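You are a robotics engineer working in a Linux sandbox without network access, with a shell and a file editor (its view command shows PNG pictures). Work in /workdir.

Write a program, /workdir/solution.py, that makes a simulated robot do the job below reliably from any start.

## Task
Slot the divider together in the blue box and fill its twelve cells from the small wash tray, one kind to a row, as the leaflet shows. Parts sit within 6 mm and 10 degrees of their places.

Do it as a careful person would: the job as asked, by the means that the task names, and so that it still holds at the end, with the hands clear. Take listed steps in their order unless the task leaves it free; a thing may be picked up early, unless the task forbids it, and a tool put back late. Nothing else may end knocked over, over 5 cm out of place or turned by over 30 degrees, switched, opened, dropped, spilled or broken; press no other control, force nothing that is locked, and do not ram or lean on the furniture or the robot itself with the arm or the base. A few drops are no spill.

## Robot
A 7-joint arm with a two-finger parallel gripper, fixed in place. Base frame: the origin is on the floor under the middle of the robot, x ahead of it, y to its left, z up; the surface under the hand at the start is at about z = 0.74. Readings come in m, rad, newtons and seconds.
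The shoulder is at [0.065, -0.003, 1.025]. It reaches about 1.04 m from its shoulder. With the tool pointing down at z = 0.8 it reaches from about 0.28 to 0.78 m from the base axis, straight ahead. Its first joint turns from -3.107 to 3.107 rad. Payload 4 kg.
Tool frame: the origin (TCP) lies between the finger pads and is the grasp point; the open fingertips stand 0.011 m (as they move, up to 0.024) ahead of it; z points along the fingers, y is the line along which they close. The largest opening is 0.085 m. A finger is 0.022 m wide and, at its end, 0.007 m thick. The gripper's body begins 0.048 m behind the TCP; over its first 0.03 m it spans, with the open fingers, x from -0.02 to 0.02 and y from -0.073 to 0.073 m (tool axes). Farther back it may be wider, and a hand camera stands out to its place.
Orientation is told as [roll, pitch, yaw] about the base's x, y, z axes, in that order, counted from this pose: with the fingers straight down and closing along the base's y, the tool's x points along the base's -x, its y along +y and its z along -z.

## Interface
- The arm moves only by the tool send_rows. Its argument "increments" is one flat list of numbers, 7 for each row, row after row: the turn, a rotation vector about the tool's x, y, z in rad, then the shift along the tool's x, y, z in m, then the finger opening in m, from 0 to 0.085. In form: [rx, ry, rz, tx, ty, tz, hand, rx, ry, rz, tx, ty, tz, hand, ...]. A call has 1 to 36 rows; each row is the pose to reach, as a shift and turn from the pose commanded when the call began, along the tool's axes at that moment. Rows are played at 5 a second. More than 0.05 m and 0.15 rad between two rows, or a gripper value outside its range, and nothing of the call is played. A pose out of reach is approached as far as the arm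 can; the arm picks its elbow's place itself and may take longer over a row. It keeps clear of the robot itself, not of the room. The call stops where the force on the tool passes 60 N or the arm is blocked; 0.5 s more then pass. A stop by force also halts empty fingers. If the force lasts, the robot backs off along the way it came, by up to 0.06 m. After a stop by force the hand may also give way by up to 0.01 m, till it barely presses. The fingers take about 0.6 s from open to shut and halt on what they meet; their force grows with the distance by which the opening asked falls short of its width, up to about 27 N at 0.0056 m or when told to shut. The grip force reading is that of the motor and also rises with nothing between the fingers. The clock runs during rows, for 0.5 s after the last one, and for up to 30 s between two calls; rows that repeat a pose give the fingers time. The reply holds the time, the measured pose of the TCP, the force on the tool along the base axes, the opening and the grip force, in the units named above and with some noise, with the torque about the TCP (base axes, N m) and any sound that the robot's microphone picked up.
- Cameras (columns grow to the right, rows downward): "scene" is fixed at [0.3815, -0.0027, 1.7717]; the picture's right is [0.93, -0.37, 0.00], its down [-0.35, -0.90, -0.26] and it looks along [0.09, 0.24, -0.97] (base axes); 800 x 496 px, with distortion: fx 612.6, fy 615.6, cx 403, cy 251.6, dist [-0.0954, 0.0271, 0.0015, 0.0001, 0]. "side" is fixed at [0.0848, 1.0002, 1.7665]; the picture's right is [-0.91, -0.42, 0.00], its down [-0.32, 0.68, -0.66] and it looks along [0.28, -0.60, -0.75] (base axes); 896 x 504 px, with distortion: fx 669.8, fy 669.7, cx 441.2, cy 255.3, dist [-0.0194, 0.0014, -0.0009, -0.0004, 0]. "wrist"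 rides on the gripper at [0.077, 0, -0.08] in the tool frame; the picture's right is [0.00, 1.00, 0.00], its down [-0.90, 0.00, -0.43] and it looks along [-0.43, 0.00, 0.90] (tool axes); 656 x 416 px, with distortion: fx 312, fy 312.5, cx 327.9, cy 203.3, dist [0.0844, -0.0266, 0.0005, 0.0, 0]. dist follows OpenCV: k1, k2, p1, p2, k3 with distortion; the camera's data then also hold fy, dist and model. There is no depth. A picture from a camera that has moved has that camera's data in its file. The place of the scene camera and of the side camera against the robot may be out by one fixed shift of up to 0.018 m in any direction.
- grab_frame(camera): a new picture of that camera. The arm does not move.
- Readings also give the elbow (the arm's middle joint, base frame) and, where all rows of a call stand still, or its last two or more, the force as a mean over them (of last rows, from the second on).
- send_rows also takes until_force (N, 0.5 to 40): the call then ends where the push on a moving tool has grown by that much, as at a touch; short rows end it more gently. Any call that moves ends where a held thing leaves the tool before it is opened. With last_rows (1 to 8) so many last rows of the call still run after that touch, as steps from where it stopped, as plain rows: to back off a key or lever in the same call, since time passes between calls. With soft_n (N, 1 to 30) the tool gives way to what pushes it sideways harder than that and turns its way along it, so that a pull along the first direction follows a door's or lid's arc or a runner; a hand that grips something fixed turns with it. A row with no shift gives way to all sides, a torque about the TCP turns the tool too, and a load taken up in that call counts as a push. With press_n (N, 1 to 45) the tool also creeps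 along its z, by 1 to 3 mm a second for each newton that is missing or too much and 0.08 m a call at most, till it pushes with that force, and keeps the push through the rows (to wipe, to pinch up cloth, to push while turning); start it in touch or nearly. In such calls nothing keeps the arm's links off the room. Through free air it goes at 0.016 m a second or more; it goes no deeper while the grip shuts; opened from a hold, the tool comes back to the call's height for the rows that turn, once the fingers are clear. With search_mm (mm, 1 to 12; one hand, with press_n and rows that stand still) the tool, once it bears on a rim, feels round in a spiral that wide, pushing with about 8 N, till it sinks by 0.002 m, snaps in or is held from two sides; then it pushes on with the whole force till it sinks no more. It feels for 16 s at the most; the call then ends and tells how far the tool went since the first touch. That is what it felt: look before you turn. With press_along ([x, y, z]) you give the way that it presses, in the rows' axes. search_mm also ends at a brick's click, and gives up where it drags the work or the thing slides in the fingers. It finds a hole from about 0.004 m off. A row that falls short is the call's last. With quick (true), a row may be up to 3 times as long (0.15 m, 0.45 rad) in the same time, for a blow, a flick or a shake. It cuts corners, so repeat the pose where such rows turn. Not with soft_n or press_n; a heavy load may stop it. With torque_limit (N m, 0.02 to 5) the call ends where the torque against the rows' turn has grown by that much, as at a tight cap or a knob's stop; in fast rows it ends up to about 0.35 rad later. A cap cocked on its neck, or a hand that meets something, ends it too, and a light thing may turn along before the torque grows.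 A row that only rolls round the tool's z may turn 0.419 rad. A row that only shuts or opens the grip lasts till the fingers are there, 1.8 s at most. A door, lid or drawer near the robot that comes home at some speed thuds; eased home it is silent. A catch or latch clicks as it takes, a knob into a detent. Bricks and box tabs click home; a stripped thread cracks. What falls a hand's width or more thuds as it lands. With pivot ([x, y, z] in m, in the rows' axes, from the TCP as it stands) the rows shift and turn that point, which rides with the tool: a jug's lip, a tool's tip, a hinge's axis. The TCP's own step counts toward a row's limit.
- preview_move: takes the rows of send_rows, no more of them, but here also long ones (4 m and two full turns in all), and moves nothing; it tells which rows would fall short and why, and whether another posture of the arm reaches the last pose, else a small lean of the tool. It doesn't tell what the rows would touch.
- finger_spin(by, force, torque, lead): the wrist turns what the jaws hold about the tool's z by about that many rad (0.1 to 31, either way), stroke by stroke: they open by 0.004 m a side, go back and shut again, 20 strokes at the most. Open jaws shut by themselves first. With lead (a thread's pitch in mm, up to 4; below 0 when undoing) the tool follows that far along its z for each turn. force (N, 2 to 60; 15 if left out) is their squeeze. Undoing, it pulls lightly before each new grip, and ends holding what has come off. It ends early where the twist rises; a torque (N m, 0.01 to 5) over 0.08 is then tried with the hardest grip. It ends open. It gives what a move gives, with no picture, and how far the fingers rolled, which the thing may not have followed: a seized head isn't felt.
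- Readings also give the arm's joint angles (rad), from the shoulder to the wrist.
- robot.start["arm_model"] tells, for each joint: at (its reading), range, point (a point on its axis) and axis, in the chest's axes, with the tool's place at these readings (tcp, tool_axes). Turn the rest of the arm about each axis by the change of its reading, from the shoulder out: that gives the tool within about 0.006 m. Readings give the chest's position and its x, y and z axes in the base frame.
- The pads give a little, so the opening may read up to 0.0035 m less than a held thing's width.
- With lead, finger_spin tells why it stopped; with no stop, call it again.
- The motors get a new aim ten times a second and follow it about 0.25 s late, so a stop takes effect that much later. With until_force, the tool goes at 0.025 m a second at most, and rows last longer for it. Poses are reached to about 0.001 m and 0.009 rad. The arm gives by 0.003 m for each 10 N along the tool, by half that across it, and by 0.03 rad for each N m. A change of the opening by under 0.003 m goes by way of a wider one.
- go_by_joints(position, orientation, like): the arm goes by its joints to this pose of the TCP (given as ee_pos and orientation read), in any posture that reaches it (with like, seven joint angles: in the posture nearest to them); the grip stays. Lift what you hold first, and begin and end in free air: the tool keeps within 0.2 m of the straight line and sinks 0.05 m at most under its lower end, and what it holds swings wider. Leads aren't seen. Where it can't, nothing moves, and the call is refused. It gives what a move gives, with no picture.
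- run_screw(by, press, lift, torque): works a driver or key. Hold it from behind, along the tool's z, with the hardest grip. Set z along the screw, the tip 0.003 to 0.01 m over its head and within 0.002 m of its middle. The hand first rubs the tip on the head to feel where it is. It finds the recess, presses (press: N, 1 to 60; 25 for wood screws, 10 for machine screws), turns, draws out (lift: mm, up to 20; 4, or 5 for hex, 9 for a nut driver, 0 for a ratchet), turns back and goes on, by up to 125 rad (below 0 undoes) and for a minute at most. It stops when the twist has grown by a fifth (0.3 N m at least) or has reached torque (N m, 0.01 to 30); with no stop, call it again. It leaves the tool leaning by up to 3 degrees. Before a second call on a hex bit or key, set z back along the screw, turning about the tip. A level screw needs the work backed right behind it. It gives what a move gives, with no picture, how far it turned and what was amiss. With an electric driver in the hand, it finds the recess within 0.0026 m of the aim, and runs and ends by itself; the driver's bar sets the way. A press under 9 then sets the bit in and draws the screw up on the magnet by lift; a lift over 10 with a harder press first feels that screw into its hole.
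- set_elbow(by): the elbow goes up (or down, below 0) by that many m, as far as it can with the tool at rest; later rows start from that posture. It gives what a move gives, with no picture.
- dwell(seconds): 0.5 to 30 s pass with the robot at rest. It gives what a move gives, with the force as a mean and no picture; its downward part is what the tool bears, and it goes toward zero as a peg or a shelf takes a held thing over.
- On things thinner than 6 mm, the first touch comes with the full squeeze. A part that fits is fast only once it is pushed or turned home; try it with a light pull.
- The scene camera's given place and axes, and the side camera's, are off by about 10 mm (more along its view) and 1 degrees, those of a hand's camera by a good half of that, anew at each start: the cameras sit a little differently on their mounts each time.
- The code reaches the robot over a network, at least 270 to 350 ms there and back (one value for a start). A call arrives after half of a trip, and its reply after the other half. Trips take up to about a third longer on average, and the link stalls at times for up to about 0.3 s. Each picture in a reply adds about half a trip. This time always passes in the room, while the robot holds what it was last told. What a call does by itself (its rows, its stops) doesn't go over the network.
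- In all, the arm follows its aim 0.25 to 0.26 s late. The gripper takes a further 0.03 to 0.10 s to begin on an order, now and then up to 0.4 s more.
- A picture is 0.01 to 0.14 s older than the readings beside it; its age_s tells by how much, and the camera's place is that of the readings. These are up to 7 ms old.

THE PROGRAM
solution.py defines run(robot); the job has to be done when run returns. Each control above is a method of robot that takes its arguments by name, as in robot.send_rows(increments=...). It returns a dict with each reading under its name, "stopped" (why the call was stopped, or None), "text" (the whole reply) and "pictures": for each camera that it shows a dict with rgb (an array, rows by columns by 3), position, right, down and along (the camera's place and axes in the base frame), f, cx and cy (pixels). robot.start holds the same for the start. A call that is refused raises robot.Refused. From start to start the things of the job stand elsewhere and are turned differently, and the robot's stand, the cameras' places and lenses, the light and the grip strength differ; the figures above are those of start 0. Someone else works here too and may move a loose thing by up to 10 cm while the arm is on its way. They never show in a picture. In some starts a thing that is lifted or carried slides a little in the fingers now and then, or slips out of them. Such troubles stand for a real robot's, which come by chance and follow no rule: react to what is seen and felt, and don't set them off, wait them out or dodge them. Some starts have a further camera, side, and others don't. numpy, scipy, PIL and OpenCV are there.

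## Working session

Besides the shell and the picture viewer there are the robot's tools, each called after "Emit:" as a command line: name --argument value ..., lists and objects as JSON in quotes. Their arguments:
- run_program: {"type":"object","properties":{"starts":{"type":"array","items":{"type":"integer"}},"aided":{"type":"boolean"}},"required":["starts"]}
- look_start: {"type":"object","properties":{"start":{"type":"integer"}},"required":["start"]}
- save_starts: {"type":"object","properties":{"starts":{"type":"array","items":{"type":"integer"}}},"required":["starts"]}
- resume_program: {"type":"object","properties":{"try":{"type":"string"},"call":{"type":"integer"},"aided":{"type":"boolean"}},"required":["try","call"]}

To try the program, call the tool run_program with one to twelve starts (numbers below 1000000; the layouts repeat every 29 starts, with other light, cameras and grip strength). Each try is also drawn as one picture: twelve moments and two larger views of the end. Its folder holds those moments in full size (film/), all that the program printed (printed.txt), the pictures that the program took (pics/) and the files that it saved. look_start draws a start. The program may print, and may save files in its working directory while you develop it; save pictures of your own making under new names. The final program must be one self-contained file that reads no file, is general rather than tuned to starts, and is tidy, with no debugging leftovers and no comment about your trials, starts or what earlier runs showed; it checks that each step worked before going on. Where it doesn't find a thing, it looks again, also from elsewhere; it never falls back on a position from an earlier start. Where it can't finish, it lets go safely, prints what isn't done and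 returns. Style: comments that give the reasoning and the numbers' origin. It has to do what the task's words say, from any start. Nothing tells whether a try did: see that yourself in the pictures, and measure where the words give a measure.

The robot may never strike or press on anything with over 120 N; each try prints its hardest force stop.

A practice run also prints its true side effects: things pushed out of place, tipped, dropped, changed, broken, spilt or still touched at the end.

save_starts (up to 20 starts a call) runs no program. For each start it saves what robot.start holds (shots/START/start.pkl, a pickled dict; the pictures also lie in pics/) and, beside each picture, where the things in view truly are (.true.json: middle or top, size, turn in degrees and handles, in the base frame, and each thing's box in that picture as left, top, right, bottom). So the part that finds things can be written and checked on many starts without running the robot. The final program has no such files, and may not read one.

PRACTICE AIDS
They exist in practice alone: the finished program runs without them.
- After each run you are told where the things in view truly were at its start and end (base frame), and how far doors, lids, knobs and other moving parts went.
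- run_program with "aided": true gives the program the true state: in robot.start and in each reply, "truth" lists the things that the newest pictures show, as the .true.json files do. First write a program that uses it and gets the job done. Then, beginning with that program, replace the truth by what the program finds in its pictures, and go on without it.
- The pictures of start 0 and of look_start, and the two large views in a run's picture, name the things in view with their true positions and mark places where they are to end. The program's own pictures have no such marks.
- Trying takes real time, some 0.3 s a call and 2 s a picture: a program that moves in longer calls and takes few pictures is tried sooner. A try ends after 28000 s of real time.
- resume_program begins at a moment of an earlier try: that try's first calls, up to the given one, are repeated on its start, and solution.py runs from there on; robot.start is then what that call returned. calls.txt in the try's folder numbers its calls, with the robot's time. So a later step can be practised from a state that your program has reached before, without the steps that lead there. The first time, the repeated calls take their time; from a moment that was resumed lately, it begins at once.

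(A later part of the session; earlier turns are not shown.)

View /workdir/runs/051_start6003/film.png

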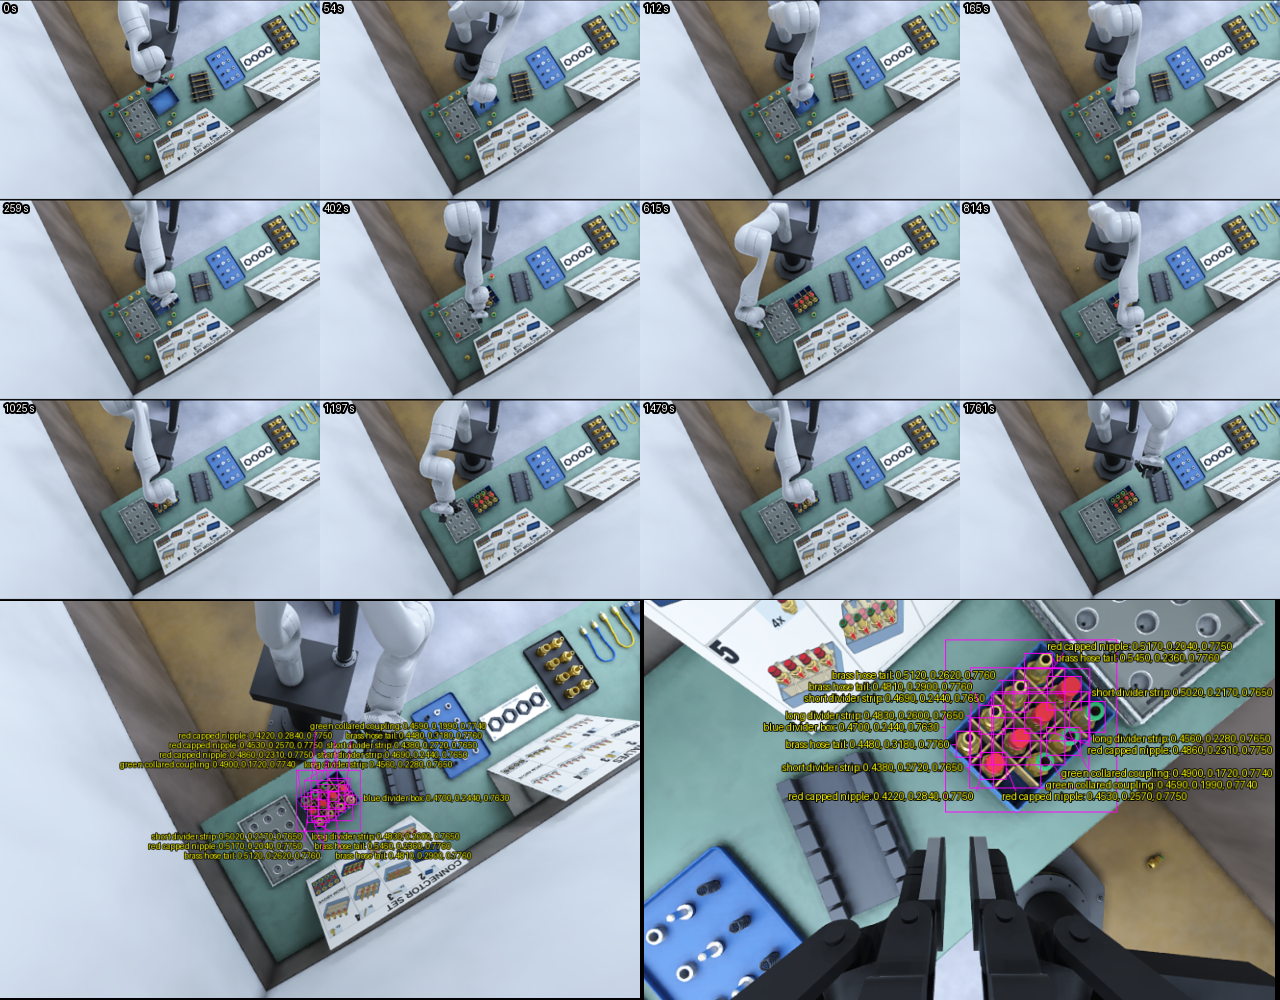

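```bash
cd /workdir && sed -n 420,900p solution.py
```

```text
    @property
    def yaw(self):
        return bearing(self.R[:, 0])

    @property
    def lean(self):
        return np.arccos(np.clip(self.R[2, 2], -1, 1))

    @property
    def bottom(self):
        return self.corners()[:, 2].min()

    def at(self, local):
        return np.asarray(local) @ self.R.T + self.p

    def local(self, points):
        return (points - self.p) @ self.R

    def moved(self, x):
        """A copy that is shifted by x[:3] and turned about its middle by x[3:]."""
        middle, R = self.middle, turn(x[3:6])
        return Thing(self.kind, middle + x[:3] + R @ (self.p - middle), R @ self.R)

    def seen_from(self, p, R):
        """A copy whose pose is counted from (p, R)."""
        return Thing(self.kind, (self.p - p) @ R, R.T @ self.R)

    def carried(self, p, R):
        """The inverse of seen_from."""
        return Thing(self.kind, p + R @ self.p, R @ self.R)

    def corners(self):
        return self.at(np.vstack([corners for corners, _ in SHAPES[self.kind]]))

    def points(self):
        """Points on the surface, close enough together to check for collisions."""
        corners = self.corners()
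        return np.linspace(corners[:4], corners[4:8], 25).reshape(-1, 3) if self.is_strip else corners

    def solids(self):
        if self.kind in PROFILES:
            return [Solid(self.at([0, 0, (low + high) / 2]), self.R, [r, r, (high - low) / 2], True)
                    for r, low, high, _ in PROFILES[self.kind]]
        if self.is_strip:
            half = [STRIP_HALF[self.kind], STRIP_THICK / 2, STRIP_HEIGHT / 2]
            return [Solid(self.at([0, 0, half[2]]), self.R, half)]
        if self.kind == "board":  # made 6 cm thick towards the back, so that no path slips through it
            return [Solid(self.at([0, 0.03, 0.1]), self.R, [BOARD_HALF, 0.03, BOARD_HEIGHT - 0.1])]
        (x, y), z, wall = BOX_HALF, BOX_HEIGHT / 2, 0.0015
        return ([Solid(self.at([side * (x - wall), 0, z]), self.R, [wall, y, z]) for side in (-1, 1)]
                + [Solid(self.at([0, side * (y - wall), z]), self.R, [x, wall, z]) for side in (-1, 1)])


def seat(box, place):
    """The part that belongs at this place, as it is to stand."""
    kind, x, y, angle = place
    return Thing(kind, box.at([x, y, BOX_FLOOR]), box.R @ about_z(angle * DEG))


def symmetry(kind):
    """The turn after which a part looks the same again."""
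    return np.pi if kind in STRIP_HALF else np.pi / 3


def turned_copies(thing, step=None):
    angles = np.arange(0, 359 * DEG, step or symmetry(thing.kind))
    return [Thing(thing.kind, thing.p, about_z(angle) @ thing.R) for angle in angles]


def sits_at(part, goal):
    """The task's 6 mm and 10 degrees, less a margin for the error of measuring."""
    return (part.kind == goal.kind and np.linalg.norm(part.middle - goal.middle) < 0.0055 and part.lean < 8 * DEG
            and abs(wrap(part.yaw - goal.yaw, symmetry(part.kind))) < 7.5 * DEG)


def laid_flat(strip, foot, towards):
    """The strip with the same face up as now, lying level from its foot in this direction."""
    face = np.sign(strip.R[2, 1]) * UP
    return Thing(strip.kind, foot + STRIP_THICK / 2 * UP, np.c_[np.cross(face, towards), face, towards])


def at_rest(part):
    """Take out the small errors of a fit: nearly upright is upright, nearly flat is flat, none is in the bench."""
    if part.lean < 3 * DEG:
        part = Thing(part.kind, part.middle - MIDDLE * UP, about_z(part.yaw))
    if part.is_strip and part.corners()[:, 2].max() < BENCH_Z + 0.007:
        return laid_flat(part, [*part.p[:2], BENCH_Z], unit(part.R[:, 2] * [1, 1, 0]))
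    return Thing(part.kind, part.p + max(BENCH_Z - part.bottom, 0) * UP, part.R)


# ======================================================================================================================
# Pictures
# ======================================================================================================================

# Weights of R, G and B that make each colour stand out; all but "dark" are nearly blind to greys.
TINTS = {"blue": (-0.5, -0.5, 1.0), "brass": (0.8, 0.2, -1.0), "card": (0.8, 0.2, -1.0), "red": (1.0, -1.0, 0.0),
         "green": (-1.0, 1.0, 0.0), "white": (1.0, -0.5, 0.0), "dark": (-0.4, -0.4, 0.0)}


def sample(image, pixels):
    """The image's values at an array of (column, row); zero outside it."""
    flat = np.asarray(pixels, np.float32).reshape(len(pixels), -1, 2)
    values = cv2.remap(image, flat, None, cv2.INTER_LINEAR, borderMode=cv2.BORDER_CONSTANT)
    return values.reshape(np.shape(pixels)[:-1] + image.shape[2:])


def fill_hull(image, pixels, value):
    hull = cv2.convexHull(np.round(np.reshape(pixels, (-1, 2)) * 16).astype(np.int32))
    cv2.fillConvexPoly(image, hull, value, cv2.LINE_8, 4)


def is_bench(a, b):
    """The bench's dull green has about three quarters as much red as green, and as much blue as green."""
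    return (a < -0.13) & (a > -0.55) & (abs(b) < 0.15) & (a + b < -0.17)


class View:
    """A picture with its camera. `fix` is a shift and a turn, in the camera's axes, that sets its mount right."""

    def __init__(self, picture, fix=(0.0,) * 6):
        self.rgb = np.ascontiguousarray(picture["rgb"])
        self.height, self.width = self.rgb.shape[:2]
        self.focal = np.array([picture["f"], picture.get("fy", picture["f"])])
        self.centre = np.array([picture["cx"], picture["cy"]])
        self.dist = np.array(picture.get("dist", np.zeros(5)), float)
        self.p0 = np.array(picture["position"], float)
        u, _, vt = np.linalg.svd(np.c_[picture["right"], picture["down"], picture["along"]])
        self.R0 = u @ vt  # the given axes are rounded; this is the nearest true rotation
        self.correct(fix)

    def correct(self, fix):
        self.p = self.p0 + self.R0 @ fix[:3]
        self.R = self.R0 @ turn(fix[3:6])
        return self

    def project(self, points):
        """The pixels of points. Those far outside the view are held at its side, where the lens model still holds."""
        q = (np.asarray(points) - self.p) @ self.R
        depth = np.maximum(q[..., 2], 1e-3)
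        x, y = np.clip(q[..., 0] / depth, -1.5, 1.5), np.clip(q[..., 1] / depth, -1.2, 1.2)
        k1, k2, p1, p2, k3 = self.dist
        r2 = x * x + y * y
        gain = 1 + r2 * (k1 + r2 * (k2 + r2 * k3))
        u = x * gain + 2 * p1 * x * y + p2 * (r2 + 2 * x * x)
        v = y * gain + 2 * p2 * x * y + p1 * (r2 + 2 * y * y)
        return np.stack([u, v], -1) * self.focal + self.centre

    def on_level(self, pixels, z):
        """Where the rays through a list of pixels meet the height z."""
        flat = ((np.asarray(pixels, float) - self.centre) / self.focal).reshape(-1, 1, 2)
        ideal = cv2.undistortPointsIter(flat, np.eye(3), self.dist, None, None, (3, 20, 1e-9))[:, 0]
        rays = unit(np.c_[ideal, np.ones(len(ideal))]) @ self.R.T
        return self.p + rays * ((z - self.p[2]) / np.minimum(rays[:, 2:], -1e-3))

    def chroma(self):
        """log(red / green) and log(blue / green), which shade leaves alone; the 10 calms the grain of dark pixels."""
        log = np.log(self.rgb.astype(np.float32) + 10)
        return log[..., 0] - log[..., 1], log[..., 2] - log[..., 1]


class HandView(View):
    """A picture of the wrist camera, with masks from 0 to 1 for the colours of the job.

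    `clear` is where the fingers do not hide the view; `screens` are solids that may hide the thing looked for.
    """

    def __init__(self, picture, fix, mount, opening):
        super().__init__(picture, fix)
        self.masks, self.screens = {}, []
        R = self.R0 @ CAMERA_AXES.T
        self.tool, self.opening = (self.p0 - R @ mount, R), opening
        self.mask_fingers()

        # The bench serves as a colour card: it is brought to a chroma of (-0.27, 0) and a brightness of 1.
        a, b = (cv2.GaussianBlur(c, (0, 0), 0.7) for c in self.chroma())
        bright = self.rgb.mean(2, dtype=np.float32)
        bench = is_bench(a, b)
        if bench.mean() > 0.03:
            a, b = a - np.median(a[bench]) - 0.27, b - np.median(b[bench])
            bright /= np.median(bright[bench])
        # Each ramp lies between the bench's chroma and the colour's own. Brass and the tan strips both lack blue.
        red = ramp(a + 0.3 * b, 0.15, 0.4) * ramp(a, 0.15, 0.3)
        green = ramp(-a, 0.45, 0.65) * ramp(-b, 0.03, 0.12)
        part = np.maximum.reduce([ramp(-b, 0.12, 0.3), red, green])
        brass = part - np.maximum(red, green)
        bench = is_bench(a - 0.06, b) & (bright > 0.35)
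        white = ramp(bright, 1.1, 1.25) * ~bench
        # Strong light bleaches a strip's top edge: a streak under 9 pixels wide, its red at the end of the range.
        # Other edges glare too, so in `card` it gets just the value that speaks neither for a strip nor against it.
        streak = cv2.morphologyEx(self.rgb[..., 0], cv2.MORPH_TOPHAT, np.ones((9, 9)))
        glare = ramp(self.rgb[..., 0], 225.0, 250.0) * ramp(streak, 20.0, 50.0) * (b < 0.05)
        self.store(red=red, green=green, part=part, brass=brass, bench=bench, white=white, glare=glare,
                   card=np.maximum(brass, 0.6 * glare))

    def store(self, **masks):
        """Masks are kept as bytes, since a survey holds over a hundred of them."""
        self.masks.update({name: np.round(255.0 * mask).astype(np.uint8) for name, mask in masks.items()})

    def mask(self, name, window=...):
        return self.masks[name][window] / np.float32(255)

    def mask_fingers(self):
        p, R = self.tool
        hand = np.zeros((self.height, self.width), np.uint8)
        for finger in self.project(finger_points(self.opening) @ R.T + p).reshape(2, 18, -1, 2):
            for k in range(finger.shape[1] - 1):
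                fill_hull(hand, finger[:, k:k + 2], 1)
        self.clear = 1 - cv2.dilate(hand, np.ones((7, 7))).astype(np.float32)

    def tint(self, colour, pixels):
        """How strongly the pixels show a colour. Glare is given the tint that well-lit card has, some 85 levels."""
        tint = sample(self.rgb, pixels) @ np.array(TINTS[colour])
        return np.maximum(tint, sample(self.masks["glare"], pixels) - 170.0) if colour == "card" else tint

    def shows(self, pixels):
        return sample(self.clear, pixels) > 0.99

    def silhouette(self, things, margin):
        mask = np.zeros((self.height, self.width), np.uint8)
        for thing in things:
            for corners, _ in SHAPES[thing.kind]:
                fill_hull(mask, self.project(thing.at(corners)), 1)
        return cv2.dilate(mask, np.ones((2 * margin + 1,) * 2)).astype(np.float32)

    def past(self, boards, point):
        """A copy for looking at a point, with those leaflets blanked out that stand farther forward than it."""
        view = copy.copy(self)
        x, z = np.mgrid[-BOARD_HALF:BOARD_HALF:85j, 0:BOARD_HEIGHT:60j].reshape(2, -1)
        sheets = [self.project(board.at(np.c_[x, 0 * x, z])) for board in boards if board.local(point)[1] > 0]
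        for pixels in sheets:
            pixels = pixels[(abs(pixels - self.centre) < self.centre + 60).all(1)]  # as far as the lens model holds
            if len(pixels):
                beside = np.ones((self.height, self.width), np.uint8)
                fill_hull(beside, pixels, 0)
                view.clear, view.masks = view.clear * beside, {**view.masks, "open": view.masks["open"] * beside}
        return view

    def screened(self, points, solids):
        """Which points are hidden by a solid? Parts are 6 cm high, so that much of each line of sight is tried."""
        sight = points + np.arange(0.002, 0.06, 0.002)[:, None, None] * unit(self.p - points)
        hidden = np.zeros(len(points), bool)
        for solid in near_to(solids, sight.reshape(-1, 3), 0):
            hidden |= (solid.distance(sight) < 0).any(0)
        return hidden


def explain(views, things):
    """Mark in each view the pixels that these things do not account for (`open`) and the parts among them (`news`)."""
    for view in views:
        part = view.mask("part")
        unexplained = view.clear * (1 - view.silhouette(things, 1) * part)
        view.store(open=unexplained, news=unexplained * part)


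# ======================================================================================================================
# Fitting a thing to pictures
# ======================================================================================================================

Piece = collections.namedtuple("Piece", "corners pixels lengths normals colour depth")


def piece_in(view, thing, corners, colour):
    """A convex piece of a thing as the view shows it: the corners and sides of its hull, in their order."""
    pixels = view.project(thing.at(corners))
    order = cv2.convexHull(pixels.astype(np.float32), returnPoints=False)[:, 0]
    sides = np.roll(pixels[order], -1, axis=0) - pixels[order]
    return Piece(corners[order], pixels[order], np.linalg.norm(sides, axis=1), unit(sides[:, ::-1] * [1, -1] + 1e-12),
                 colour, np.linalg.norm(thing.at(corners.mean(0)) - view.p))


def outline(view, thing, fine=True):
    """Yields the edges that the thing should show: points on it, their pixels, outward normals, the colour inside.

    A fine outline of the box is its rim alone, since its foot is rounded and lies in shade.
    """
    if thing.kind in BORDERS:
        corners, colour = BORDERS[thing.kind]
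        sides = np.linspace(corners[:-1], corners[1:], 121)
        points, onward = sides[:-1].reshape(-1, 3), sides[1:].reshape(-1, 3)
        pixels = view.project(thing.at(points))
        yield points, pixels, unit(view.project(thing.at(onward)) - pixels + 1e-9)[:, ::-1] * [1, -1], colour
        return
    pieces = [piece_in(view, thing, *shape) for shape in SHAPES[thing.kind] + BORES.get(thing.kind, [])]
    for piece in pieces:
        along = np.r_[0, np.cumsum(piece.lengths)]  # a point every 2.5 pixels, 300 at the most
        where = np.interp(np.arange(0, along[-1], max(2.5, along[-1] / 300)), along, np.arange(len(along)))
        side, share = where.astype(int), (where % 1)[:, None]
        points = piece.corners[side] * (1 - share) + np.roll(piece.corners, -1, axis=0)[side] * share
        pixels = view.project(thing.at(points))
        free = points[:, 2] > (piece.corners[:, 2].max() - 1e-4 if fine and thing.kind == "box" else -1)
        for other in pieces:  # no edge shows behind another piece, nor of brass against brass
            if other is not piece and (piece.colour == "brass" or other.depth < piece.depth):
                free &= np.einsum("nkc,kc->nk", pixels[:, None] - other.pixels, other.normals).max(1) > 1.5
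        if view.screens and free.any():
            free &= ~view.screened(thing.at(points), view.screens)
        if free.any():
            yield points[free], pixels[free], piece.normals[side][free], piece.colour


def find_edges(view, colour, pixels, normals, reach):
    """Along each normal, within `reach` pixels: is there a clear fall of the colour, and where is it steepest?"""
    steps = np.arange(-reach - 3, reach + 3.1, 0.5)  # 3 pixels (6 steps) to spare for the filter
    grid = pixels[:, None] + steps[:, None] * normals[:, None]
    fall = -2 * ndimage.gaussian_filter1d(view.tint(colour, grid), 2.0, axis=1, order=1, mode="nearest")
    clear = ndimage.minimum_filter1d(sample(view.clear, grid), 9, axis=1) > 0.99
    rows, best = np.arange(len(pixels)), fall[:, 6:-6].argmax(1) + 6
    before, peak, after = (fall[rows, best + k] for k in (-1, 0, 1))
    offset = steps[best] + 0.25 * (after - before) / np.maximum(2 * peak - before - after, 1e-6)  # top of a parabola
    steep = (peak > 4) & (peak >= np.maximum(before, after))  # 4 levels a pixel is more than grain gives
    return steep & clear[rows, best] & clear[:, len(steps) // 2], pixels + offset[:, None] * normals


def match_outline(view, thing, reach):
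    """Rows of: a point on the thing, the pixel where its edge was found, the edge's normal."""
    matches = [np.zeros((0, 7))]
    for points, pixels, normals, colour in outline(view, thing, fine=reach < 8):
        found, edge = find_edges(view, colour, pixels, normals, reach)
        matches.append(np.c_[points, edge, normals][found])
    return np.vstack(matches)


def misses(view, thing, match):
    return np.sum((view.project(thing.at(match[:, :3])) - match[:, 3:5]) * match[:, 5:], 1)


def freedom(shift, rise, yaw, lean=0.0):
    """The ways in which a fit may move a thing, each as large as its error is expected to be."""
    spread = np.array([shift, shift, rise, lean, lean, yaw])
    return np.diag(spread)[spread > 0]


def refine(thing, views, free, reaches):
    """Draw the thing's outline onto the nearest edges, looking less far (pixels) in each round."""
    x = np.zeros(len(free))
    for reach in reaches:
        matches = [match_outline(view, thing.moved(x @ free), reach) for view in views]
        scale = reach / 6

        def residuals(x):
            # A Cauchy loss lets false edges go; a weak pull to the first guess holds what the edges leave open.
            guess = thing.moved(x @ free)
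            miss = np.concatenate([misses(view, guess, match) for view, match in zip(views, matches)])
            return np.r_[scale * np.sign(miss) * np.sqrt(np.log1p((miss / scale) ** 2)), 0.5 * x]
        x = least_squares(residuals, x, ftol=1e-4, max_nfev=15).x
    return thing.moved(x @ free)


def calibrate(box, views, fix):
    """Fit the box and the camera's mount together: only with the right mount do views from all sides agree."""
    x = np.r_[0, 0, 0, fix * 100]  # in units of 10 mm and 10 mrad
    free = freedom(0.01, 0, 0.01)
    for reach in (20, 10, 6, 4):  # a mount that is off by 6 mm and 0.6 degrees shifts near edges by 10 to 15 pixels
        matches = [match_outline(view.correct(x[3:] * 0.01), box.moved(x[:3] @ free), reach) for view in views]

        def residuals(x):
            guess = box.moved(x[:3] @ free)
            return np.concatenate([misses(v.correct(x[3:] * 0.01), guess, m) for v, m in zip(views, matches)])
        x = least_squares(residuals, x, loss="cauchy", f_scale=reach / 8, ftol=1e-5).x
    return box.moved(x[:3] @ free), x[3:] * 0.01


def agreement(thing, views):
    """The share of the thing's visible outline that has an edge of its colour within about a pixel."""
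    good = sum(np.sum(abs(misses(view, thing, match_outline(view, thing, 3))) < 1.2) for view in views)
    seen = sum(np.sum(view.shows([pixels - 2 * normals, pixels + 2 * normals]).all(0))  # an edge needs both its sides
               for view in views for _, pixels, normals, _ in outline(view, thing))
    return good / max(seen, 20)


def overlap(thing, views):
    """Let the open pixels under the thing vote: its own colour for it, bench against it, another part's neither.

    Returns the sum of the votes, weighed by area in mm2, and their mean. Bench counts for less against a strip,
    which has notches and may be half hidden by the rack.
    """
    total = area = 0.0
    for view in views:
        pieces = sorted(SHAPES[thing.kind], key=lambda shape: -np.linalg.norm(thing.at(shape[0].mean(0)) - view.p))
        hulls = [view.project(thing.at(corners)) for corners, _ in pieces]
        low, high = (np.clip(end(np.vstack(hulls), 0) + margin, 0, [view.width, view.height]).astype(int)
                     for end, margin in ((np.min, -1), (np.max, 2)))
        if (high - low).min() < 2:
            continue
        window = np.s_[low[1]:high[1], low[0]:high[0]]
        label = np.zeros((high - low)[::-1], np.uint8)
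        for k, hull in enumerate(hulls):
            fill_hull(label, hull - low, k + 1)
        weight = view.mask("open", window) * (1000 * np.linalg.norm(thing.p - view.p) / view.focal[0]) ** 2
        for k, (_, colour) in enumerate(pieces):
            vote = view.mask("part", window) + view.mask(colour, window) - (0.6 if thing.is_strip else 1.1)
            total += np.sum((weight * vote)[label == k + 1])
        area += np.sum(weight[label > 0])
    return total, total / max(area, 500)


def merit(thing, views):
    """Ranks rival fits by both their edges and the area that they account for."""
    return agreement(thing, views) * max(overlap(thing, views)[0], 1) ** 0.5


def is_there(part, views, least):
    """Edges and colours must both speak for a part. A fitting with two thirds of its edges found needs less colour."""
    score = agreement(part, views)
    return score > least and overlap(part, views)[1] > (0.15 if score < 0.68 or part.is_strip else 0)


def climb(thing, views, steps):
    """A coarse fit: take steps (shifts and turns in the thing's axes) for as long as the overlap grows."""
    steps = np.diag(steps)[np.nonzero(steps)]
    best = overlap(thing, views)[0]
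    for scale in (1, 1, 0.5, 0.25):
        for step in np.vstack([steps, -steps]) * scale:
            for _ in range(8):
                guess = thing.moved(np.r_[thing.R @ step[:3], thing.R @ step[3:]])
                score = overlap(guess, views)[0]
                if score <= best:
                    break
                thing, best = guess, score
    return thing


def hex_contrast(part, view, spins):
    """For each spin of a fitting about its axis: how much contrast lies along the visible edges of its hexagon?

    These edges are partly brass against brass, so any change of colour counts.
    """
    radius, low, high, _ = HEXAGON
    corners = np.array([prism(radius, low, high, 6) @ about_z(-spin) for spin in spins])
    along = corners[:, [1, 2, 3, 4, 5, 0, 7, 8, 9, 10, 11, 6]] - corners
    points = np.hstack([corners + share * along for share in np.linspace(0.1, 0.9, 6)])
    along = np.tile(along, (1, 6, 1))
    sight = part.local(view.p) - points
    pixels = view.project(part.at(points))
    seen = (np.sum(np.cross(along, UP) * sight, 2) > 0) | (sight[..., 2] * (points[..., 2] - (low + high) / 2) > 0)
    seen &= view.shows(pixels)
    if seen.sum(1).min() < 4:
        return np.zeros(len(spins))
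    seen[seen] = ~view.screened(part.at(points[seen]), view.screens + [s for s in part.solids() if s.half[0] < radius])
    across = 0.7 * unit(view.project(part.at(points + 0.05 * along)) - pixels)[..., ::-1] * [1, -1]
    image = cv2.GaussianBlur(view.rgb.astype(np.float32), (0, 0), 0.6)
    scores = []
    for shift in itertools.product(np.arange(-2, 2.1, 0.5), repeat=2):  # the part's place may be off by 2 pixels
        step = np.linalg.norm(sample(image, pixels + shift + across) - sample(image, pixels + shift - across), axis=2)
        scores.append(np.sum(np.sqrt(step) * seen, 1) / np.maximum(seen.sum(1), 4))
    return np.max(scores, 0) * seen.mean()


def turn_to_hex(part, views, span=30):
    """Spin a fitting by up to `span` degrees either way until its hexagon fits."""
    spins = np.linspace(-span, span, 31) * DEG
    scores = ndimage.gaussian_filter1d(sum(hex_contrast(part, view, spins) for view in views), 0.8)
    return Thing(part.kind, part.p, part.R @ about_z(spins[np.argmax(scores - 1e-6 * abs(spins))]))


def sharpen(part, views, free, reaches):
    """A fine fit. A fitting's place and spin depend on each other, so they are fitted in turn."""
    part = refine(part, views, free, reaches)
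    if part.is_strip:
        return part
    return turn_to_hex(refine(turn_to_hex(part, views), views, free, (3,)), views, 10)


def fit_standing(guesses, views):
    """The best fit among upright parts of different kinds at one spot."""
    if guesses[0].is_strip:
        fits = [refine(climb(guess, views, [0.008, 0.002, 0, 0, 0, 0]), views, freedom(0.003, 0, 0.2), (5, 3))
                for guess in guesses]
        # A short strip fits a long one in all but its ends, so the long one wins a near tie.
        return max(fits, key=lambda fit: agreement(fit, views) + 0.06 * (fit.kind == "long strip"))
    free = freedom(0.003, 0.002, 0.1)
    fits = [refine(climb(guess, views, [0.008, 0.008, 0, 0, 0, 0]), views, free, (4, 3)) for guess in guesses]
    part = sharpen(max(fits, key=lambda fit: merit(fit, views)), views, free, (3,))
    for level in (BENCH_Z, BENCH_Z + TRAY_FLOOR):
        if abs(part.p[2] - level) < TRAY_FLOOR / 2:
            part.p[2] = level
    return part


def fit_near(guesses, views):
    """The best fit among guesses that are nearly right but may be off in any way."""
    fits = [sharpen(guess, views, freedom(0.003, 0.003, 0.1, 0.1), (8, 6, 4, 3)) for guess in guesses]
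```

```bash
cd /workdir && sed -n 900,1500p solution.py
```

```text
    fits = [sharpen(guess, views, freedom(0.003, 0.003, 0.1, 0.1), (8, 6, 4, 3)) for guess in guesses]
    return max(fits, key=lambda fit: merit(fit, views))


def any_way_up(kinds, middle):
    """Guesses for a fallen part. A fitting that lies on its hexagon and its top leans by about 97 degrees."""
    guesses = []
    for kind in kinds:
        leans = (0, 45, 90) if kind in STRIP_HALF else (10, 55, 97, 135, 170)
        for lean, yaw in itertools.product(leans, range(0, 360, 20)):
            R = about_z(yaw * DEG) @ turn([lean * DEG, 0, 0])
            guesses.append(Thing(kind, middle - MIDDLE * R[:, 2], R))
    return guesses


def fit_fallen(guesses, views):
    """Fit the likeliest guess of each kind and lean coarsely, and the five best of these finely."""
    ranked = sorted(guesses, key=lambda guess: overlap(guess, views)[0])
    likeliest = {(guess.kind, round(guess.lean, 1)): guess for guess in ranked}
    fits = [climb(guess, views, [0.016, 0.006, 0.006, 0.3, 0.12, 0.12] if guess.is_strip
                  else [0.006, 0.006, 0.006, 0.25, 0.25, 0]) for guess in likeliest.values()]
    return fit_near(sorted(fits, key=lambda fit: -overlap(fit, views)[0])[:5], views)


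def notch_contrast(strip, views):
    """How unlike the strip are the places of its notches? Long strips are notched from above, short from below."""
    places, start = ((-0.042, 0, 0.042), 0.021) if strip.kind == "long strip" else ((-0.021, 0.021), 0.0)
    notches = np.array([[x, 0, start + z] for x in places for z in np.arange(0.003, 0.015, 0.002)])
    total = 0.0
    for view in views:
        pixels = view.project(strip.at([notches + [aside, 0, 0] for aside in (-0.007, 0, 0.007)]))
        left, notch, right = sample(view.rgb, pixels).astype(float)
        unlike = np.minimum(np.linalg.norm(notch - left, axis=1), np.linalg.norm(notch - right, axis=1))
        total += np.sum(unlike * sample(view.clear, pixels).min(0))
    return total


def by_notches(strip, views):
    """A strip's outline does not tell its top from its foot; its notches do."""
    flipped = Thing(strip.kind, strip.at(STRIP_HEIGHT * UP), strip.R @ np.diag([1, -1, -1]))
    return max(strip, flipped, key=lambda either: notch_contrast(either, views))


# ======================================================================================================================
# Finding things on the bench
# ======================================================================================================================

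# The bench's frame has its origin at the front right corner, x to the right and y to the back. Plans of the bench
# reach to the left past the arm's reach, in cells of 2 mm: a little over a pixel of a picture from 0.42 m.
PLAN_LENGTH, BENCH_DEPTH, CELL = 1.3, 0.55, 0.002


def find_bench(view):
    """The bench is the large green patch. It is narrowest from front to back, and its back is away from the robot."""
    mask = is_bench(*(cv2.blur(c, (3, 3)) for c in view.chroma())).astype(np.uint8)
    count, labels, stats, _ = cv2.connectedComponentsWithStats(cv2.morphologyEx(mask, cv2.MORPH_OPEN, np.ones((5, 5))))
    large = (stats[:, cv2.CC_STAT_AREA] > 600) & (np.arange(count) > 0)
    rows, cols = np.nonzero(large[labels][::2, ::2])
    if not len(rows):
        return None
    points = view.on_level(np.c_[cols, rows] * 2.0, BENCH_Z)
    points = points[np.hypot(points[:, 0], points[:, 1]) < PLAN_LENGTH]
    hull = cv2.convexHull(points[:, :2].astype(np.float32))[:, 0]
    angles = bearing(points.mean(0)) + np.arange(-90, 90, 0.25) * DEG
    depths = np.ptp(hull @ np.array([np.cos(angles), np.sin(angles)]), axis=0)
    R = about_z(angles[depths.argmin()] - np.pi / 2)
    x, y, _ = (points @ R).T
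    return Thing("bench", R @ [np.percentile(x, 99.8), np.percentile(y, 0.3), BENCH_Z], R)


def plan_grid(bench, height=0.0, step=CELL):
    x, y = np.meshgrid(np.arange(-PLAN_LENGTH, 0, step), np.arange(0, BENCH_DEPTH, step))
    return bench.at(np.dstack([x, y, np.full(x.shape, height)]))


def sightings(views, points, mask, boards=()):
    """The named mask of each view at these points, left out where the view does not show a point."""
    values = []
    for view in views:
        pixels = view.project(points)
        seen = view.shows(pixels)
        for board in boards:
            eye, local = board.local(view.p), board.local(points)
            behind = local[..., 1] * eye[1] < 0
            through = eye + (local - eye) * (eye[1] / np.where(behind, eye[1] - local[..., 1], 1))[..., None]
            seen &= ~(behind & (abs(through[..., 0]) < BOARD_HALF + 0.005) & (through[..., 2] < BOARD_HEIGHT))
        values.append(np.ma.array(sample(view.mask(mask), pixels), mask=~seen))
    return np.ma.stack(values)


def in_print(points, boards):
    """Which points are on or behind a leaflet? The parts drawn there must not be taken for real ones."""
    printed = np.zeros(points.shape[:-1], bool)
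    for board in boards:
        local = board.local(points)
        printed |= (abs(local[..., 0]) < BOARD_HALF) & (local[..., 1] > -0.011)
    return printed


def respond(plan, pattern, angles):
    """For each cell of the plan: how well the pattern matches there at best, and at which of the angles."""
    best, best_angle = np.full(plan.shape, -np.inf), np.zeros(plan.shape)
    for angle in angles:
        turned = ndimage.rotate(pattern, -angle / DEG, reshape=False, order=1)
        score = cv2.filter2D(plan.astype(np.float32), -1, turned, borderType=cv2.BORDER_CONSTANT)
        best_angle[score > best] = angle
        best = np.maximum(best, score)
    return best, best_angle


def find_boards(bench, views):
    """A leaflet's foot is an edge 42 cm long (85 cells of 5 mm), with white behind it and bench before and beside."""
    grid = plan_grid(bench, step=0.005)
    white, bare = (sightings(views, grid, mask).mean(0).filled(0) for mask in ("white", "bench"))
    pattern = np.zeros((121, 121), np.float32)
    pattern[54:66, 12:109] = -1
    pattern[60:66, 18:103] = 1
    scores, angles = respond(white - bare, pattern / abs(pattern).sum(), np.arange(-30, 31, 3) * DEG)
    scores[:len(grid) // 2] = 0  # it stands behind the work
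    boards = []
    while scores.max() > 0.4:  # of 1 for a whole foot; things before it hide some
        row, col = np.unravel_index(scores.argmax(), scores.shape)
        board = Thing("board", grid[row, col], about_z(bench.yaw + angles[row, col]) @ turn([-BOARD_LEAN, 0, 0]))
        boards.append(refine(board, views, freedom(0.01, 0, 0.05), (16, 8, 4)))
        scores[:, max(col - 80, 0):col + 80] = 0
    return boards


def spot_box(view, last_seen):
    """The (x, y, yaw) of a blue patch with the box's size and shape, or None.

    Larger things are blue too, and the picture's edge may cut them to that size. So a cut patch only counts within
    12 cm of the box as it was last seen, which is a little more than others may move it.
    """
    a, b = view.chroma()
    blue = np.clip(b, 0.0, 0.6) + np.clip(-a - 0.3, 0, 0.4) * (b > 0)  # more blue, or less red, than the bench
    mask = cv2.morphologyEx((blue * view.clear > 0.4).astype(np.uint8), cv2.MORPH_OPEN, np.ones((2, 2)))
    mask = cv2.morphologyEx(mask, cv2.MORPH_CLOSE, np.ones((15, 15)))  # bridges the strips
    found = []
    for contour in cv2.findContours(mask, cv2.RETR_EXTERNAL, cv2.CHAIN_APPROX_NONE)[0]:
        if len(contour) > 100:
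            flat = view.on_level(cv2.convexHull(contour)[:, 0], BENCH_Z + BOX_HEIGHT)[:, :2].astype(np.float32)
            centre, size, angle = cv2.minAreaRect(flat)
            misfit = np.abs(np.sort(size)[::-1] - 2 * BOX_HALF - 0.004).max()  # a wall seen from outside adds to it
            whole = (contour > 0).all() and (contour + 1 < [view.width, view.height]).all()
            near = last_seen and np.linalg.norm(centre - last_seen.p[:2]) < 0.12
            if (whole or near) and misfit < 0.018 and cv2.contourArea(flat) > 0.85 * size[0] * size[1]:
                found.append((misfit, [*centre, (angle + 90 * (size[0] < size[1])) * DEG]))
    return np.array(min(found)[1]) if found else None


def standing_guesses(bench, views, boards, box):
    """Lists of guesses for the upright parts outside the box.

    All parts stand through the heights of 38 to 46 mm, where rack and tray do not. Only a point inside a part has
    a part's colour from every side, so the mean over the views is a cut in which strips are lines and fittings dots.
    """
    grid = plan_grid(bench)
    outside = (abs(box.local(grid)[..., :2]) > BOX_HALF).any(2) & ~in_print(grid + 0.042 * UP, boards)

    def cut(mask):
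        seen = np.ma.concatenate([sightings(views, grid + z * UP, mask, boards) for z in (0.038, 0.046)])
        return seen.mean(0).filled(0) * outside

    line = np.zeros((61, 61))  # a line about as long as a short strip, with nothing 8 mm to either side
    line[[26, 30, 34], 2:-2] = np.c_[[-0.5, 1, -0.5]] / 57
    best, angles = respond(cut("card"), line, np.arange(0, 180, 1.5) * DEG)
    strips, plan = [], cut("part")
    while best.max() > 0.3:  # the bars are low: every guess still has to pass a fit
        peak = np.unravel_index(best.argmax(), best.shape)
        foot, R = grid[peak] + RACK_FLOOR * UP, about_z(bench.yaw + angles[peak])
        strips.append([Thing(kind, foot, R) for kind in STRIP_HALF])
        off = abs((grid - foot) @ R)
        best[(off < [0.11, 0.02, 1]).all(2)] = 0
        plan[(off < [0.11, 0.004, 1]).all(2)] *= 0.5

    best = ndimage.gaussian_filter(plan, 4) - 0.5 * ndimage.gaussian_filter(plan, 8)  # dots some 2 cm across
    peaks = (best > 0.28) & (best == ndimage.maximum_filter(best, 15))
    feet = grid[peaks][np.argsort(-best[peaks])]
    return [[Thing(kind, foot, np.eye(3)) for kind in PROFILES] for foot in feet] + strips


def unexplained_spots(bench, views, boards):
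    """Yields points up to 8 cm over the bench that look like a part from all sides, but like no part known yet."""
    grid = np.concatenate([plan_grid(bench, z, 0.005)[:, :, None] for z in np.arange(0.003, 0.08, 0.011)], 2)
    part, news = (sightings(views, grid, mask, boards) for mask in ("part", "news"))
    evidence = part.mean(0).filled(0) ** 4 * np.sqrt(news.mean(0).filled(0)) * (part.count(0) >= 2)
    evidence[in_print(grid, boards)] = 0
    best = ndimage.gaussian_filter(evidence, (2, 2, 0.5), mode="nearest")
    for _ in range(6):
        if best.max() < 0.1:
            return
        middle = grid[np.unravel_index(best.argmax(), best.shape)]
        yield middle
        best[np.linalg.norm((grid - middle)[..., :2], axis=3) < 2 * HEX_RADIUS] = 0


def find_parts(bench, views, boards, box, seated, vacant):
    """The parts for the vacant seats: first those that stand, then any that fell into a seat, then those that lie."""
    explain(views, seated)
    parts = []

    def missing():
        wanted, found = (collections.Counter(thing.kind for thing in things) for things in (vacant, parts))
        return list(wanted - found)

    def take(guesses, fit, least):
        near = (view.past(boards, guesses[0].middle) for view in views)
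        near = [view for view in near if view.shows(view.project([guesses[0].middle]))[0]]
        if near:
            part = fit(guesses, near)
            new = all(np.linalg.norm(part.middle - other.middle) > 0.012 for other in seated + parts)
            if new and not in_print(part.middle, boards) and is_there(part, near, least):
                parts.append(part)
                explain(views, seated + parts)

    for guesses in standing_guesses(bench, views, boards, box):
        take(guesses, fit_standing, 0.56)
    for goal in vacant:
        kinds = [kind for kind in missing() if kind == goal.kind or {kind, goal.kind} <= set(PROFILES)]
        if kinds and overlap(goal, views)[1] > 0:
            take([Thing(kind, goal.p, goal.R) for kind in kinds], fit_near, 0.6)
    for middle in unexplained_spots(bench, views, boards) if missing() else ():
        if missing():
            take(any_way_up(missing(), middle), fit_fallen, 0.4)  # it may be half hidden by rack or tray
    return parts


class Patch:
    """An obstacle that fills the marked cells of a plan up to a height."""

    def __init__(self, bench, mask, height):
        self.bench, self.height, self.p, self.size = bench, height, bench.p, np.inf
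        self.apart = ndimage.distance_transform_edt(~mask) * CELL

    def distance(self, points):
        local = self.bench.local(points) + [PLAN_LENGTH, 0, 0]
        cell = np.clip(np.round(local[..., :2] / CELL), 0, np.array(self.apart.shape[::-1]) - 1).astype(int)
        beyond = np.linalg.norm(local[..., :2] - cell * CELL, axis=-1) - CELL
        return np.hypot(np.maximum(self.apart[cell[..., 1], cell[..., 0]], beyond),
                        np.maximum(local[..., 2] - self.height, 0))


class Clutter:
    """Whatever covers the bench and is not a known thing: chiefly rack and trays, which are about 3 cm high.

    `bulk` is all of it, `rims` its edges alone (for reaching into a tray), `room` each cell's distance from it.
    """

    def __init__(self, bench, views, things):
        self.grid = plan_grid(bench)
        known = np.zeros(self.grid.shape[:2], np.uint8)
        for thing in things:
            fill_hull(known, (bench.local(thing.corners())[:, :2] + [PLAN_LENGTH, 0]) / CELL, 1)

        def covered(height):
            """The cells through which no view sees bare bench at this height, and those that no view shows."""
            bare = sightings(views, self.grid + height * UP, "bench").max(0)
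            mask = ndimage.binary_closing(bare.filled(1) < 0.5, np.ones((4, 4)))
            mask = ndimage.binary_fill_holes(mask) & (cv2.dilate(known, np.ones((3, 3))) == 0)
            return ndimage.binary_fill_holes(ndimage.binary_opening(mask, np.ones((5, 5)))), np.ma.getmaskarray(bare)

        (low, unseen), (high, _) = covered(0.001), covered(0.024)
        self.bulk = Patch(bench, low | high, 0.032)
        self.rims = Patch(bench, high & ~ndimage.binary_erosion(high, iterations=3), 0.03)
        self.room = ndimage.distance_transform_edt(np.pad(~(low | unseen), 1))[1:-1, 1:-1] * CELL


# ======================================================================================================================
# Grips
# ======================================================================================================================

TALLEST = 0.066  # a hose tail in the tray or in the box
CARRY_Z = BENCH_Z + TALLEST + 0.016  # a carried part stays above this
FALLEN = 25 * DEG  # a part that leans by more than this counts as lying
RELEASE = 0.008  # opening by 4 mm a side frees a part and still clears its neighbours in the box


def hand_for(held, goal):
    """The pose of the hand that brings a held part to the goal."""
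    R = goal.R @ held.R.T
    return goal.p - R @ held.p, R


def lift_for(thing):
    return max(CARRY_Z - thing.bottom, 0.04)


class Hold(Thing):
< truncated lines 290-348 >
...ed.carried(-centred.bottom * UP, np.eye(3))


def lying_grips(part, pitches, by_foot=False):
    """Grips across a lying fitting's top (46 mm from its foot) or thread; pitch is the fingers' angle to its axis."""
    height = part.at(0.046 * UP)[2] - part.bottom
    width = 2 * THREAD[0] if by_foot else GRIP_WIDTH[part.kind]
    holds = []
    for pitch, roll, side in itertools.product(np.array(pitches) * DEG, np.array([0, 18, -18]) * DEG, (1, -1)):
        sin, cos, outward = np.sin(pitch), np.cos(pitch), heading(upper_side(part) + roll)
        if by_foot:  # the fingers end 2 mm short of the hexagon
            tip = (0.012 - FINGER_HALF * sin) * UP - 0.006 * sin * outward
        else:  # the tips go 5 to 9 mm past the axis, as far as the bench allows
            depth = np.clip(height - 0.0025 - 0.024 * abs(roll), 0.005, 0.009)
            along = 0.046 - FINGER_HALF * sin * np.clip(3 * cos, -1, 1)
            tip = along * UP + (FINGER_HALF * abs(cos) - depth) * outward
        holds.append(grip_at(part.kind, tip, side * np.cross(UP, outward), -cos * UP - sin * outward, width))
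    return holds


def end_grips(part):
    """Grips on the two ends of a lying fitting, for one that has no room at its sides."""
    length = PROFILES[part.kind][-1][2]
    holds = []
    for roll, side in itertools.product(np.arange(-45, 46, 7.5) * DEG, (1, -1)):
        z = -heading(upper_side(part) + roll)
        holds.append(grip_at(part.kind, length / 2 * UP + 0.005 * (1 - abs(roll)) * z, side * UP, z, length))
    return holds


def flat_grips(strip):
    """Grips on the two long edges of a lying strip, the tips level with its lower edge."""
    face = np.array([0, np.sign(strip.R[2, 1]), 0])
    roll = np.clip(np.arctan2(strip.R[2, 2], abs(strip.R[2, 1])), -25 * DEG, 25 * DEG)
    outward, across = np.cos(roll) * face + np.sin(roll) * UP, np.cos(roll) * UP - np.sin(roll) * face
    end = STRIP_HALF[strip.kind] - 0.007
    ways = [*itertools.product(np.array([0, 15, -15, 30, -30]) * DEG, (0, 0.025, -0.025)), (0, end), (0, -end)]
    holds = []
    for (pitch, along), side in itertools.product(ways, (1, -1)):
        depth = 0.0005 + STRIP_HEIGHT / 2 * abs(np.sin(roll)) - FINGER_HALF * abs(np.sin(pitch))
        tip = [along, 0, STRIP_HEIGHT / 2] - depth * outward
        z = [np.sin(pitch), 0, 0] - np.cos(pitch) * outward
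        holds.append(grip_at(strip.kind, tip, side * across, z, STRIP_HEIGHT))
    return holds


# ======================================================================================================================
# Planning
# ======================================================================================================================

def room_solids(bench):
    """The bench (always first), the walls at its right and back, and the robot's own pedestal and camera mast."""
    return [Solid(bench.at([-1, 0.3, -0.1]), bench.R, [1.1, 0.3, 0.1]),
            Solid(bench.at([0.5, 0, 0]), bench.R, [0.5, 3, 3]),
            Solid(bench.at([0, BENCH_DEPTH + 0.5, 0]), bench.R, [3, 0.5, 3]),
            Solid([0.04, 0.04, 0.64], np.eye(3), [0.13, 0.18, 0.1]),
            Solid([-0.055, 0.17, 1.3], np.eye(3), [0.02, 0.02, 0.6], True)]


class Planner:
    """Chooses grips, resting places, viewpoints and paths among a set of obstacles. An endless cost means no."""

    def __init__(self, bench, solids, clutter):
        self.bench, self.solids, self.clutter = bench, solids, clutter
        self.everything = solids + ([clutter.bulk] if clutter else [])
        self.strains = {}

    def strain(self, pose, width, opening, lift):
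        """weigh, remembered: many pairs of grip and goal come to the same pose of the hand."""
        key = (width, opening, *np.round(pose[0], 4), *np.round(pose[1].ravel(), 3))
        if key not in self.strains:
            self.strains[key] = self.weigh(pose, width, opening, lift)
        return self.strains[key]

    def weigh(self, pose, width, opening, lift):
        """The cost of coming down by `lift` to a pose and working the fingers there between two openings."""
        above = backed_off(pose, lift)
        if not (reachable(*pose) and reachable(*above) and reachable(*raised(pose, lift))):
            return np.inf
        # Parts are known to 1 mm; walls and leaflet, which are what the body comes near, to 4 mm.
        body = min(body_gap(self.everything, *pose), body_gap(self.solids, *above))
        fingers = finger_gap(self.solids, *pose, opening) if body > 0.004 else 0
        if fingers < 0.001:
            return np.inf
        _, roll, down = pose[1][2]
        coming = [(*backed_off(pose, distance), opening) for distance in (0.007, 0.014, 0.021) if abs(roll) > 0.1]
        closing = [(*pose, gap) for gap in np.arange(width + 0.001, opening, 0.009)]
        if any(finger_gap(self.solids[1:], *stage) <= 0.0004 for stage in coming + closing):
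            return np.inf
        # Each term comes to a few points where it gets awkward: tight gaps, a strained arm, a leaning hand.
        q, span = posture(*above)
        return (0.04 / body + 0.004 / fingers + 3 * (finger_gap([self.clutter.bulk], *pose, opening) < 0.002)
                + 0.2 * q[6] ** 2 + 0.2 * q[4] ** 2 + 2 * ramp(span, 0.69, 0.73) + 3 * ramp(q[5], 0.6, 0.3)
                + 3 * (1 + down) + 4 * abs(roll))

    def picks(self, part, holds):
        """The grips that can be taken on the part, as (cost, hold, opening), the cheapest first."""
        options = []
        for held in holds:
            sweeping = (held.closing(part, share) for share in (0.25, 0.5, 0.75, 1) if held.sweep)
            if any(finger_gap(self.solids, *pose, gap) <= 0.001 for pose, gap in sweeping):
                continue
            # A strip is best held at its middle. The fingers come with 10 mm to spare a side, or 4.5 mm at need.
            awkward = 30 * abs(held.middle[0]) * part.is_strip + 20 * held.sweep
            for opening, penalty in ((held.span + 0.02, 0), (held.span + 0.009, 1.5)):
                cost = self.strain(held.closing(part)[0], held.span, opening, lift_for(part)) + penalty + awkward
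                if cost < np.inf:
                    options.append((cost, held, opening))
                    break
        return sorted(options, key=lambda option: option[0])

    def ease(self, part, holds):
        return min([cost for cost, _, _ in self.picks(part, holds)] + [np.inf])

    def best_goal(self, held, goals, extra=0):
        """The cheapest of the goals for a held part, as (cost, goal)."""
        costs = np.add([self.strain(hand_for(held, goal), held.width, held.width + RELEASE, lift_for(goal))
                        for goal in goals], extra)
        return (costs.min(), goals[costs.argmin()]) if goals else (np.inf, None)

    def transfer(self, part, holds, goals, extra=0):
        """The (hold, opening, goal) that is best for both taking and placing the part, or None."""
        least, best = np.inf, None
        for cost, held, opening in self.picks(part, holds):
            if cost + 1.5 > least:  # placing costs about that at the least, so no later grip can win
                break
            more, goal = self.best_goal(held, goals, extra)
            if cost + more < least:
                least, best = cost + more, (held, opening, goal)
        return best

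    def free_spots(self):
        """The six roomiest spots of bare bench that are in easy reach, 0.33 to 0.73 m from the shoulder."""
        grid, room = self.clutter.grid[::4, ::4], self.clutter.room[::4, ::4].copy()
        for solid in self.solids[1:]:
            room = np.minimum(room, solid.distance(grid + 0.02 * UP))
        room[abs(np.linalg.norm((grid - SHOULDER)[..., :2], axis=2) - 0.53) > 0.2] = 0
        spots = []
        while len(spots) < 6 and room.max() > 0.03:
            spots.append(grid[np.unravel_index(room.argmax(), room.shape)])
            room[np.linalg.norm(grid - spots[-1], axis=2) < 0.06] = 0
        return spots

    def is_free(self, goal):
        """Would a part at this goal be clear of its neighbours and of the bench's front edge?"""
        return (gap_to(self.everything[1:], goal.points() + 0.017 * UP) > 0.009
                and self.bench.local(goal.corners())[:, 1].min() > 0.015)

    def on_free_spots(self, thing):
        """Copies of a thing that rests on the origin, on every free spot and turned every way."""
        return [thing.carried(spot, about_z(yaw * DEG)) for spot in self.free_spots() for yaw in range(0, 360, 30)]

    def stands(self, part):
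        """The ways to stand a part on bare bench.

        A fitting topples only past 28 degrees (foot radius 12 mm, mass 22 mm up). So one that is being raised may
        be let go at 15 degrees, which spares the hand that much lean.
        """
        goals = self.on_free_spots(Thing(part.kind, np.zeros(3), np.eye(3)))
        if part.lean > FALLEN and not part.is_strip:
            goals += self.on_free_spots(tipped(part, 15 * DEG))
        return [goal for goal in goals if self.is_free(goal)]

    def bench_beds(self, part):
        """The ways to lay a lying part on bare bench, each with the cost of raising it from there."""
        if part.is_strip:
            beds = self.on_free_spots(laid_flat(part, -STRIP_HEIGHT / 2 * heading(0), heading(0)))
            return {bed: 0 for bed in beds if self.is_free(bed)}
        radius, _, length, _ = PROFILES[part.kind][-1]  # it rests on a flat of its hexagon and on the rim of its top
        lying = tipped(part, np.arctan2(length - HEXAGON[2], radius - HEX_RADIUS * np.cos(30 * DEG)))
        stands = self.stands(part)
        raising = [held for held in lying_grips(lying, (46, 54, 62)) if self.best_goal(held, stands)[0] < np.inf]
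        return {bed: self.ease(bed, raising) for bed in self.on_free_spots(lying)}

    def rim_beds(self, strip, box):
        """The ways to lay a flat strip across the box, each with a cost. On the bench no finger gets under it.

        A long strip bridges the rim and can be scooped up from there. A short one is laid over the long ones, best
        with its notched edge 20 degrees down: the notches drop over them and it swings upright.
        """
        beds = {}
        for way, x in itertools.product((0, 180), (0.009, -0.033)):  # 9 mm past a slot, clear of the slots' ribs
            for skew in (0, 20, -20) if strip.kind == "long strip" else (0,):
                towards = heading(box.yaw + (way + skew) * DEG)
                bed = laid_flat(strip, box.at(BOX_HEIGHT * UP) + x * towards, towards)
                if strip.kind == "long strip":
                    beds[bed] = self.ease(bed, scoop_grips(bed))
                else:
                    beds[bed] = 10
                    beds[bed.moved(np.r_[0.004 * towards - 0.001 * UP, 20 * DEG * np.cross(towards, UP)])] = 0
        return {bed: cost for bed, cost in beds.items() if cost < np.inf}

    def ways_out(self, part, chance):
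        """The best level shifts for a part that is hemmed in or too far off. None pushes it into anything."""
        solids, points = self.solids[1:], part.points()
        around = np.vstack([points, part.at(0.04 * UP) + prism(0.03, 0, 0)])  # with room for fingers at its top
        least = min(gap_to(solids, points), 0.002) - 0.001

        def cost(shift):  # past 0.85 m from the shoulder the hand must lean so much that few grips are left
            room = sum(min(gap_to(solids, hull + shift), 0.03) for hull in (points, around))
            return 2 * max(np.linalg.norm((part.middle + shift - SHOULDER)[:2]), 0.85) - room + 0.006 * chance()

        shifts = [length * heading(angle * DEG) for angle in range(0, 360, 15) for length in (0.025, 0.045)]
        shifts = [shift for shift in shifts
                  if all(gap_to(solids, points + share * shift) > least for share in (0.1, 0.2, 0.4, 0.6, 0.8))]
        return sorted(shifts, key=cost)[:6]

    def leanings(self, target):
        """The ways in which a leaning hand gets farther: away from the shoulder, and towards the side wall."""
        return unit((target - SHOULDER) * [1, 1, 0]), self.bench.R[:, 0]

    def touches(self, point):
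        """Yields poses with the lowest corner of the shut tips on a point, the most upright first.

        Near the end of the reach only a few degrees of lean are left to choose from, hence the fine steps.
        """
        outward, to_wall = self.leanings(point)
        ways = outward, to_wall, about_z(25 * DEG) @ outward, about_z(-25 * DEG) @ outward
        for lean, towards, swing in itertools.product(range(0, 55, 5), ways, sorted(range(-120, 121, 30), key=abs)):
            R = turn(lean * DEG * np.cross(towards, UP)) @ tool_axes(bearing(point) + np.pi + swing * DEG)
            yield point - R @ [*np.clip(-5 * R[2, :2], -1, 1) * [FINGER_HALF, FINGER_THICK], tip_ahead(0)], R

    def stroke(self, part, chance):
        """A pose with the shut tips on the part, and a shift that draws it upright or into the open; or None."""
        shifts = self.ways_out(part, chance)
        if part.is_strip:
            tops = [part.at(STRIP_HEIGHT / 2 * UP) + STRIP_THICK / 2 * UP]
        elif part.lean > 50 * DEG:  # on its thickest piece that has room, which is mostly the hexagon
            tops = [part.at((low + high) / 2 * UP) + radius * UP
                    for radius, low, high, _ in sorted(PROFILES[part.kind], reverse=True)]
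        else:
            tops, shifts = [max(part.corners(), key=lambda point: point[2])], [-0.012 * unit(part.R[:, 2] * [1, 1, 0])]
        for shift, top in itertools.product(shifts, tops):
            for p, R in self.touches(top):
                if all(self.strain((p + share * shift, R), 0.0, 0.0, 0.08) < np.inf for share in (0, 1, 0.5)):
                    return (p, R), shift
        return None

    def viewpoint(self, target, distance, direction, yaw, opening, held=None):
        """The safe pose nearest to the view asked for; 10 degrees of lean weigh like 20 of swing or 2 cm back."""
        options = itertools.product((0, 10, 20, 30, 40, 50), range(-180, 180, 15), (0, 0.05, 0.1))
        options = sorted(options, key=lambda option: np.sum(np.abs(option) / [10, 20, 0.02]))
        for towards, (lean, swing, back) in itertools.product(self.leanings(target), options):
            pose = eye_pose(target, distance + back, unit(direction + np.tan(lean * DEG) * towards), yaw + swing * DEG)
            if (reachable(*pose) and pose[0][2] > CARRY_Z + 0.025 and body_gap(self.solids, *pose) > 0.03
                    and self.clearance(pose, opening, held) > 0.015):
                return pose
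        raise Trouble("no place to look from")

    def clearance(self, pose, opening, held):
        """The least gap on the way. A held part passes close over others by design, so its gap counts double."""
        if not reachable(*pose, slack=0.3):
            return -1.0
        gaps = [body_gap(self.solids, *pose), finger_gap(self.solids, *pose, opening)]
```

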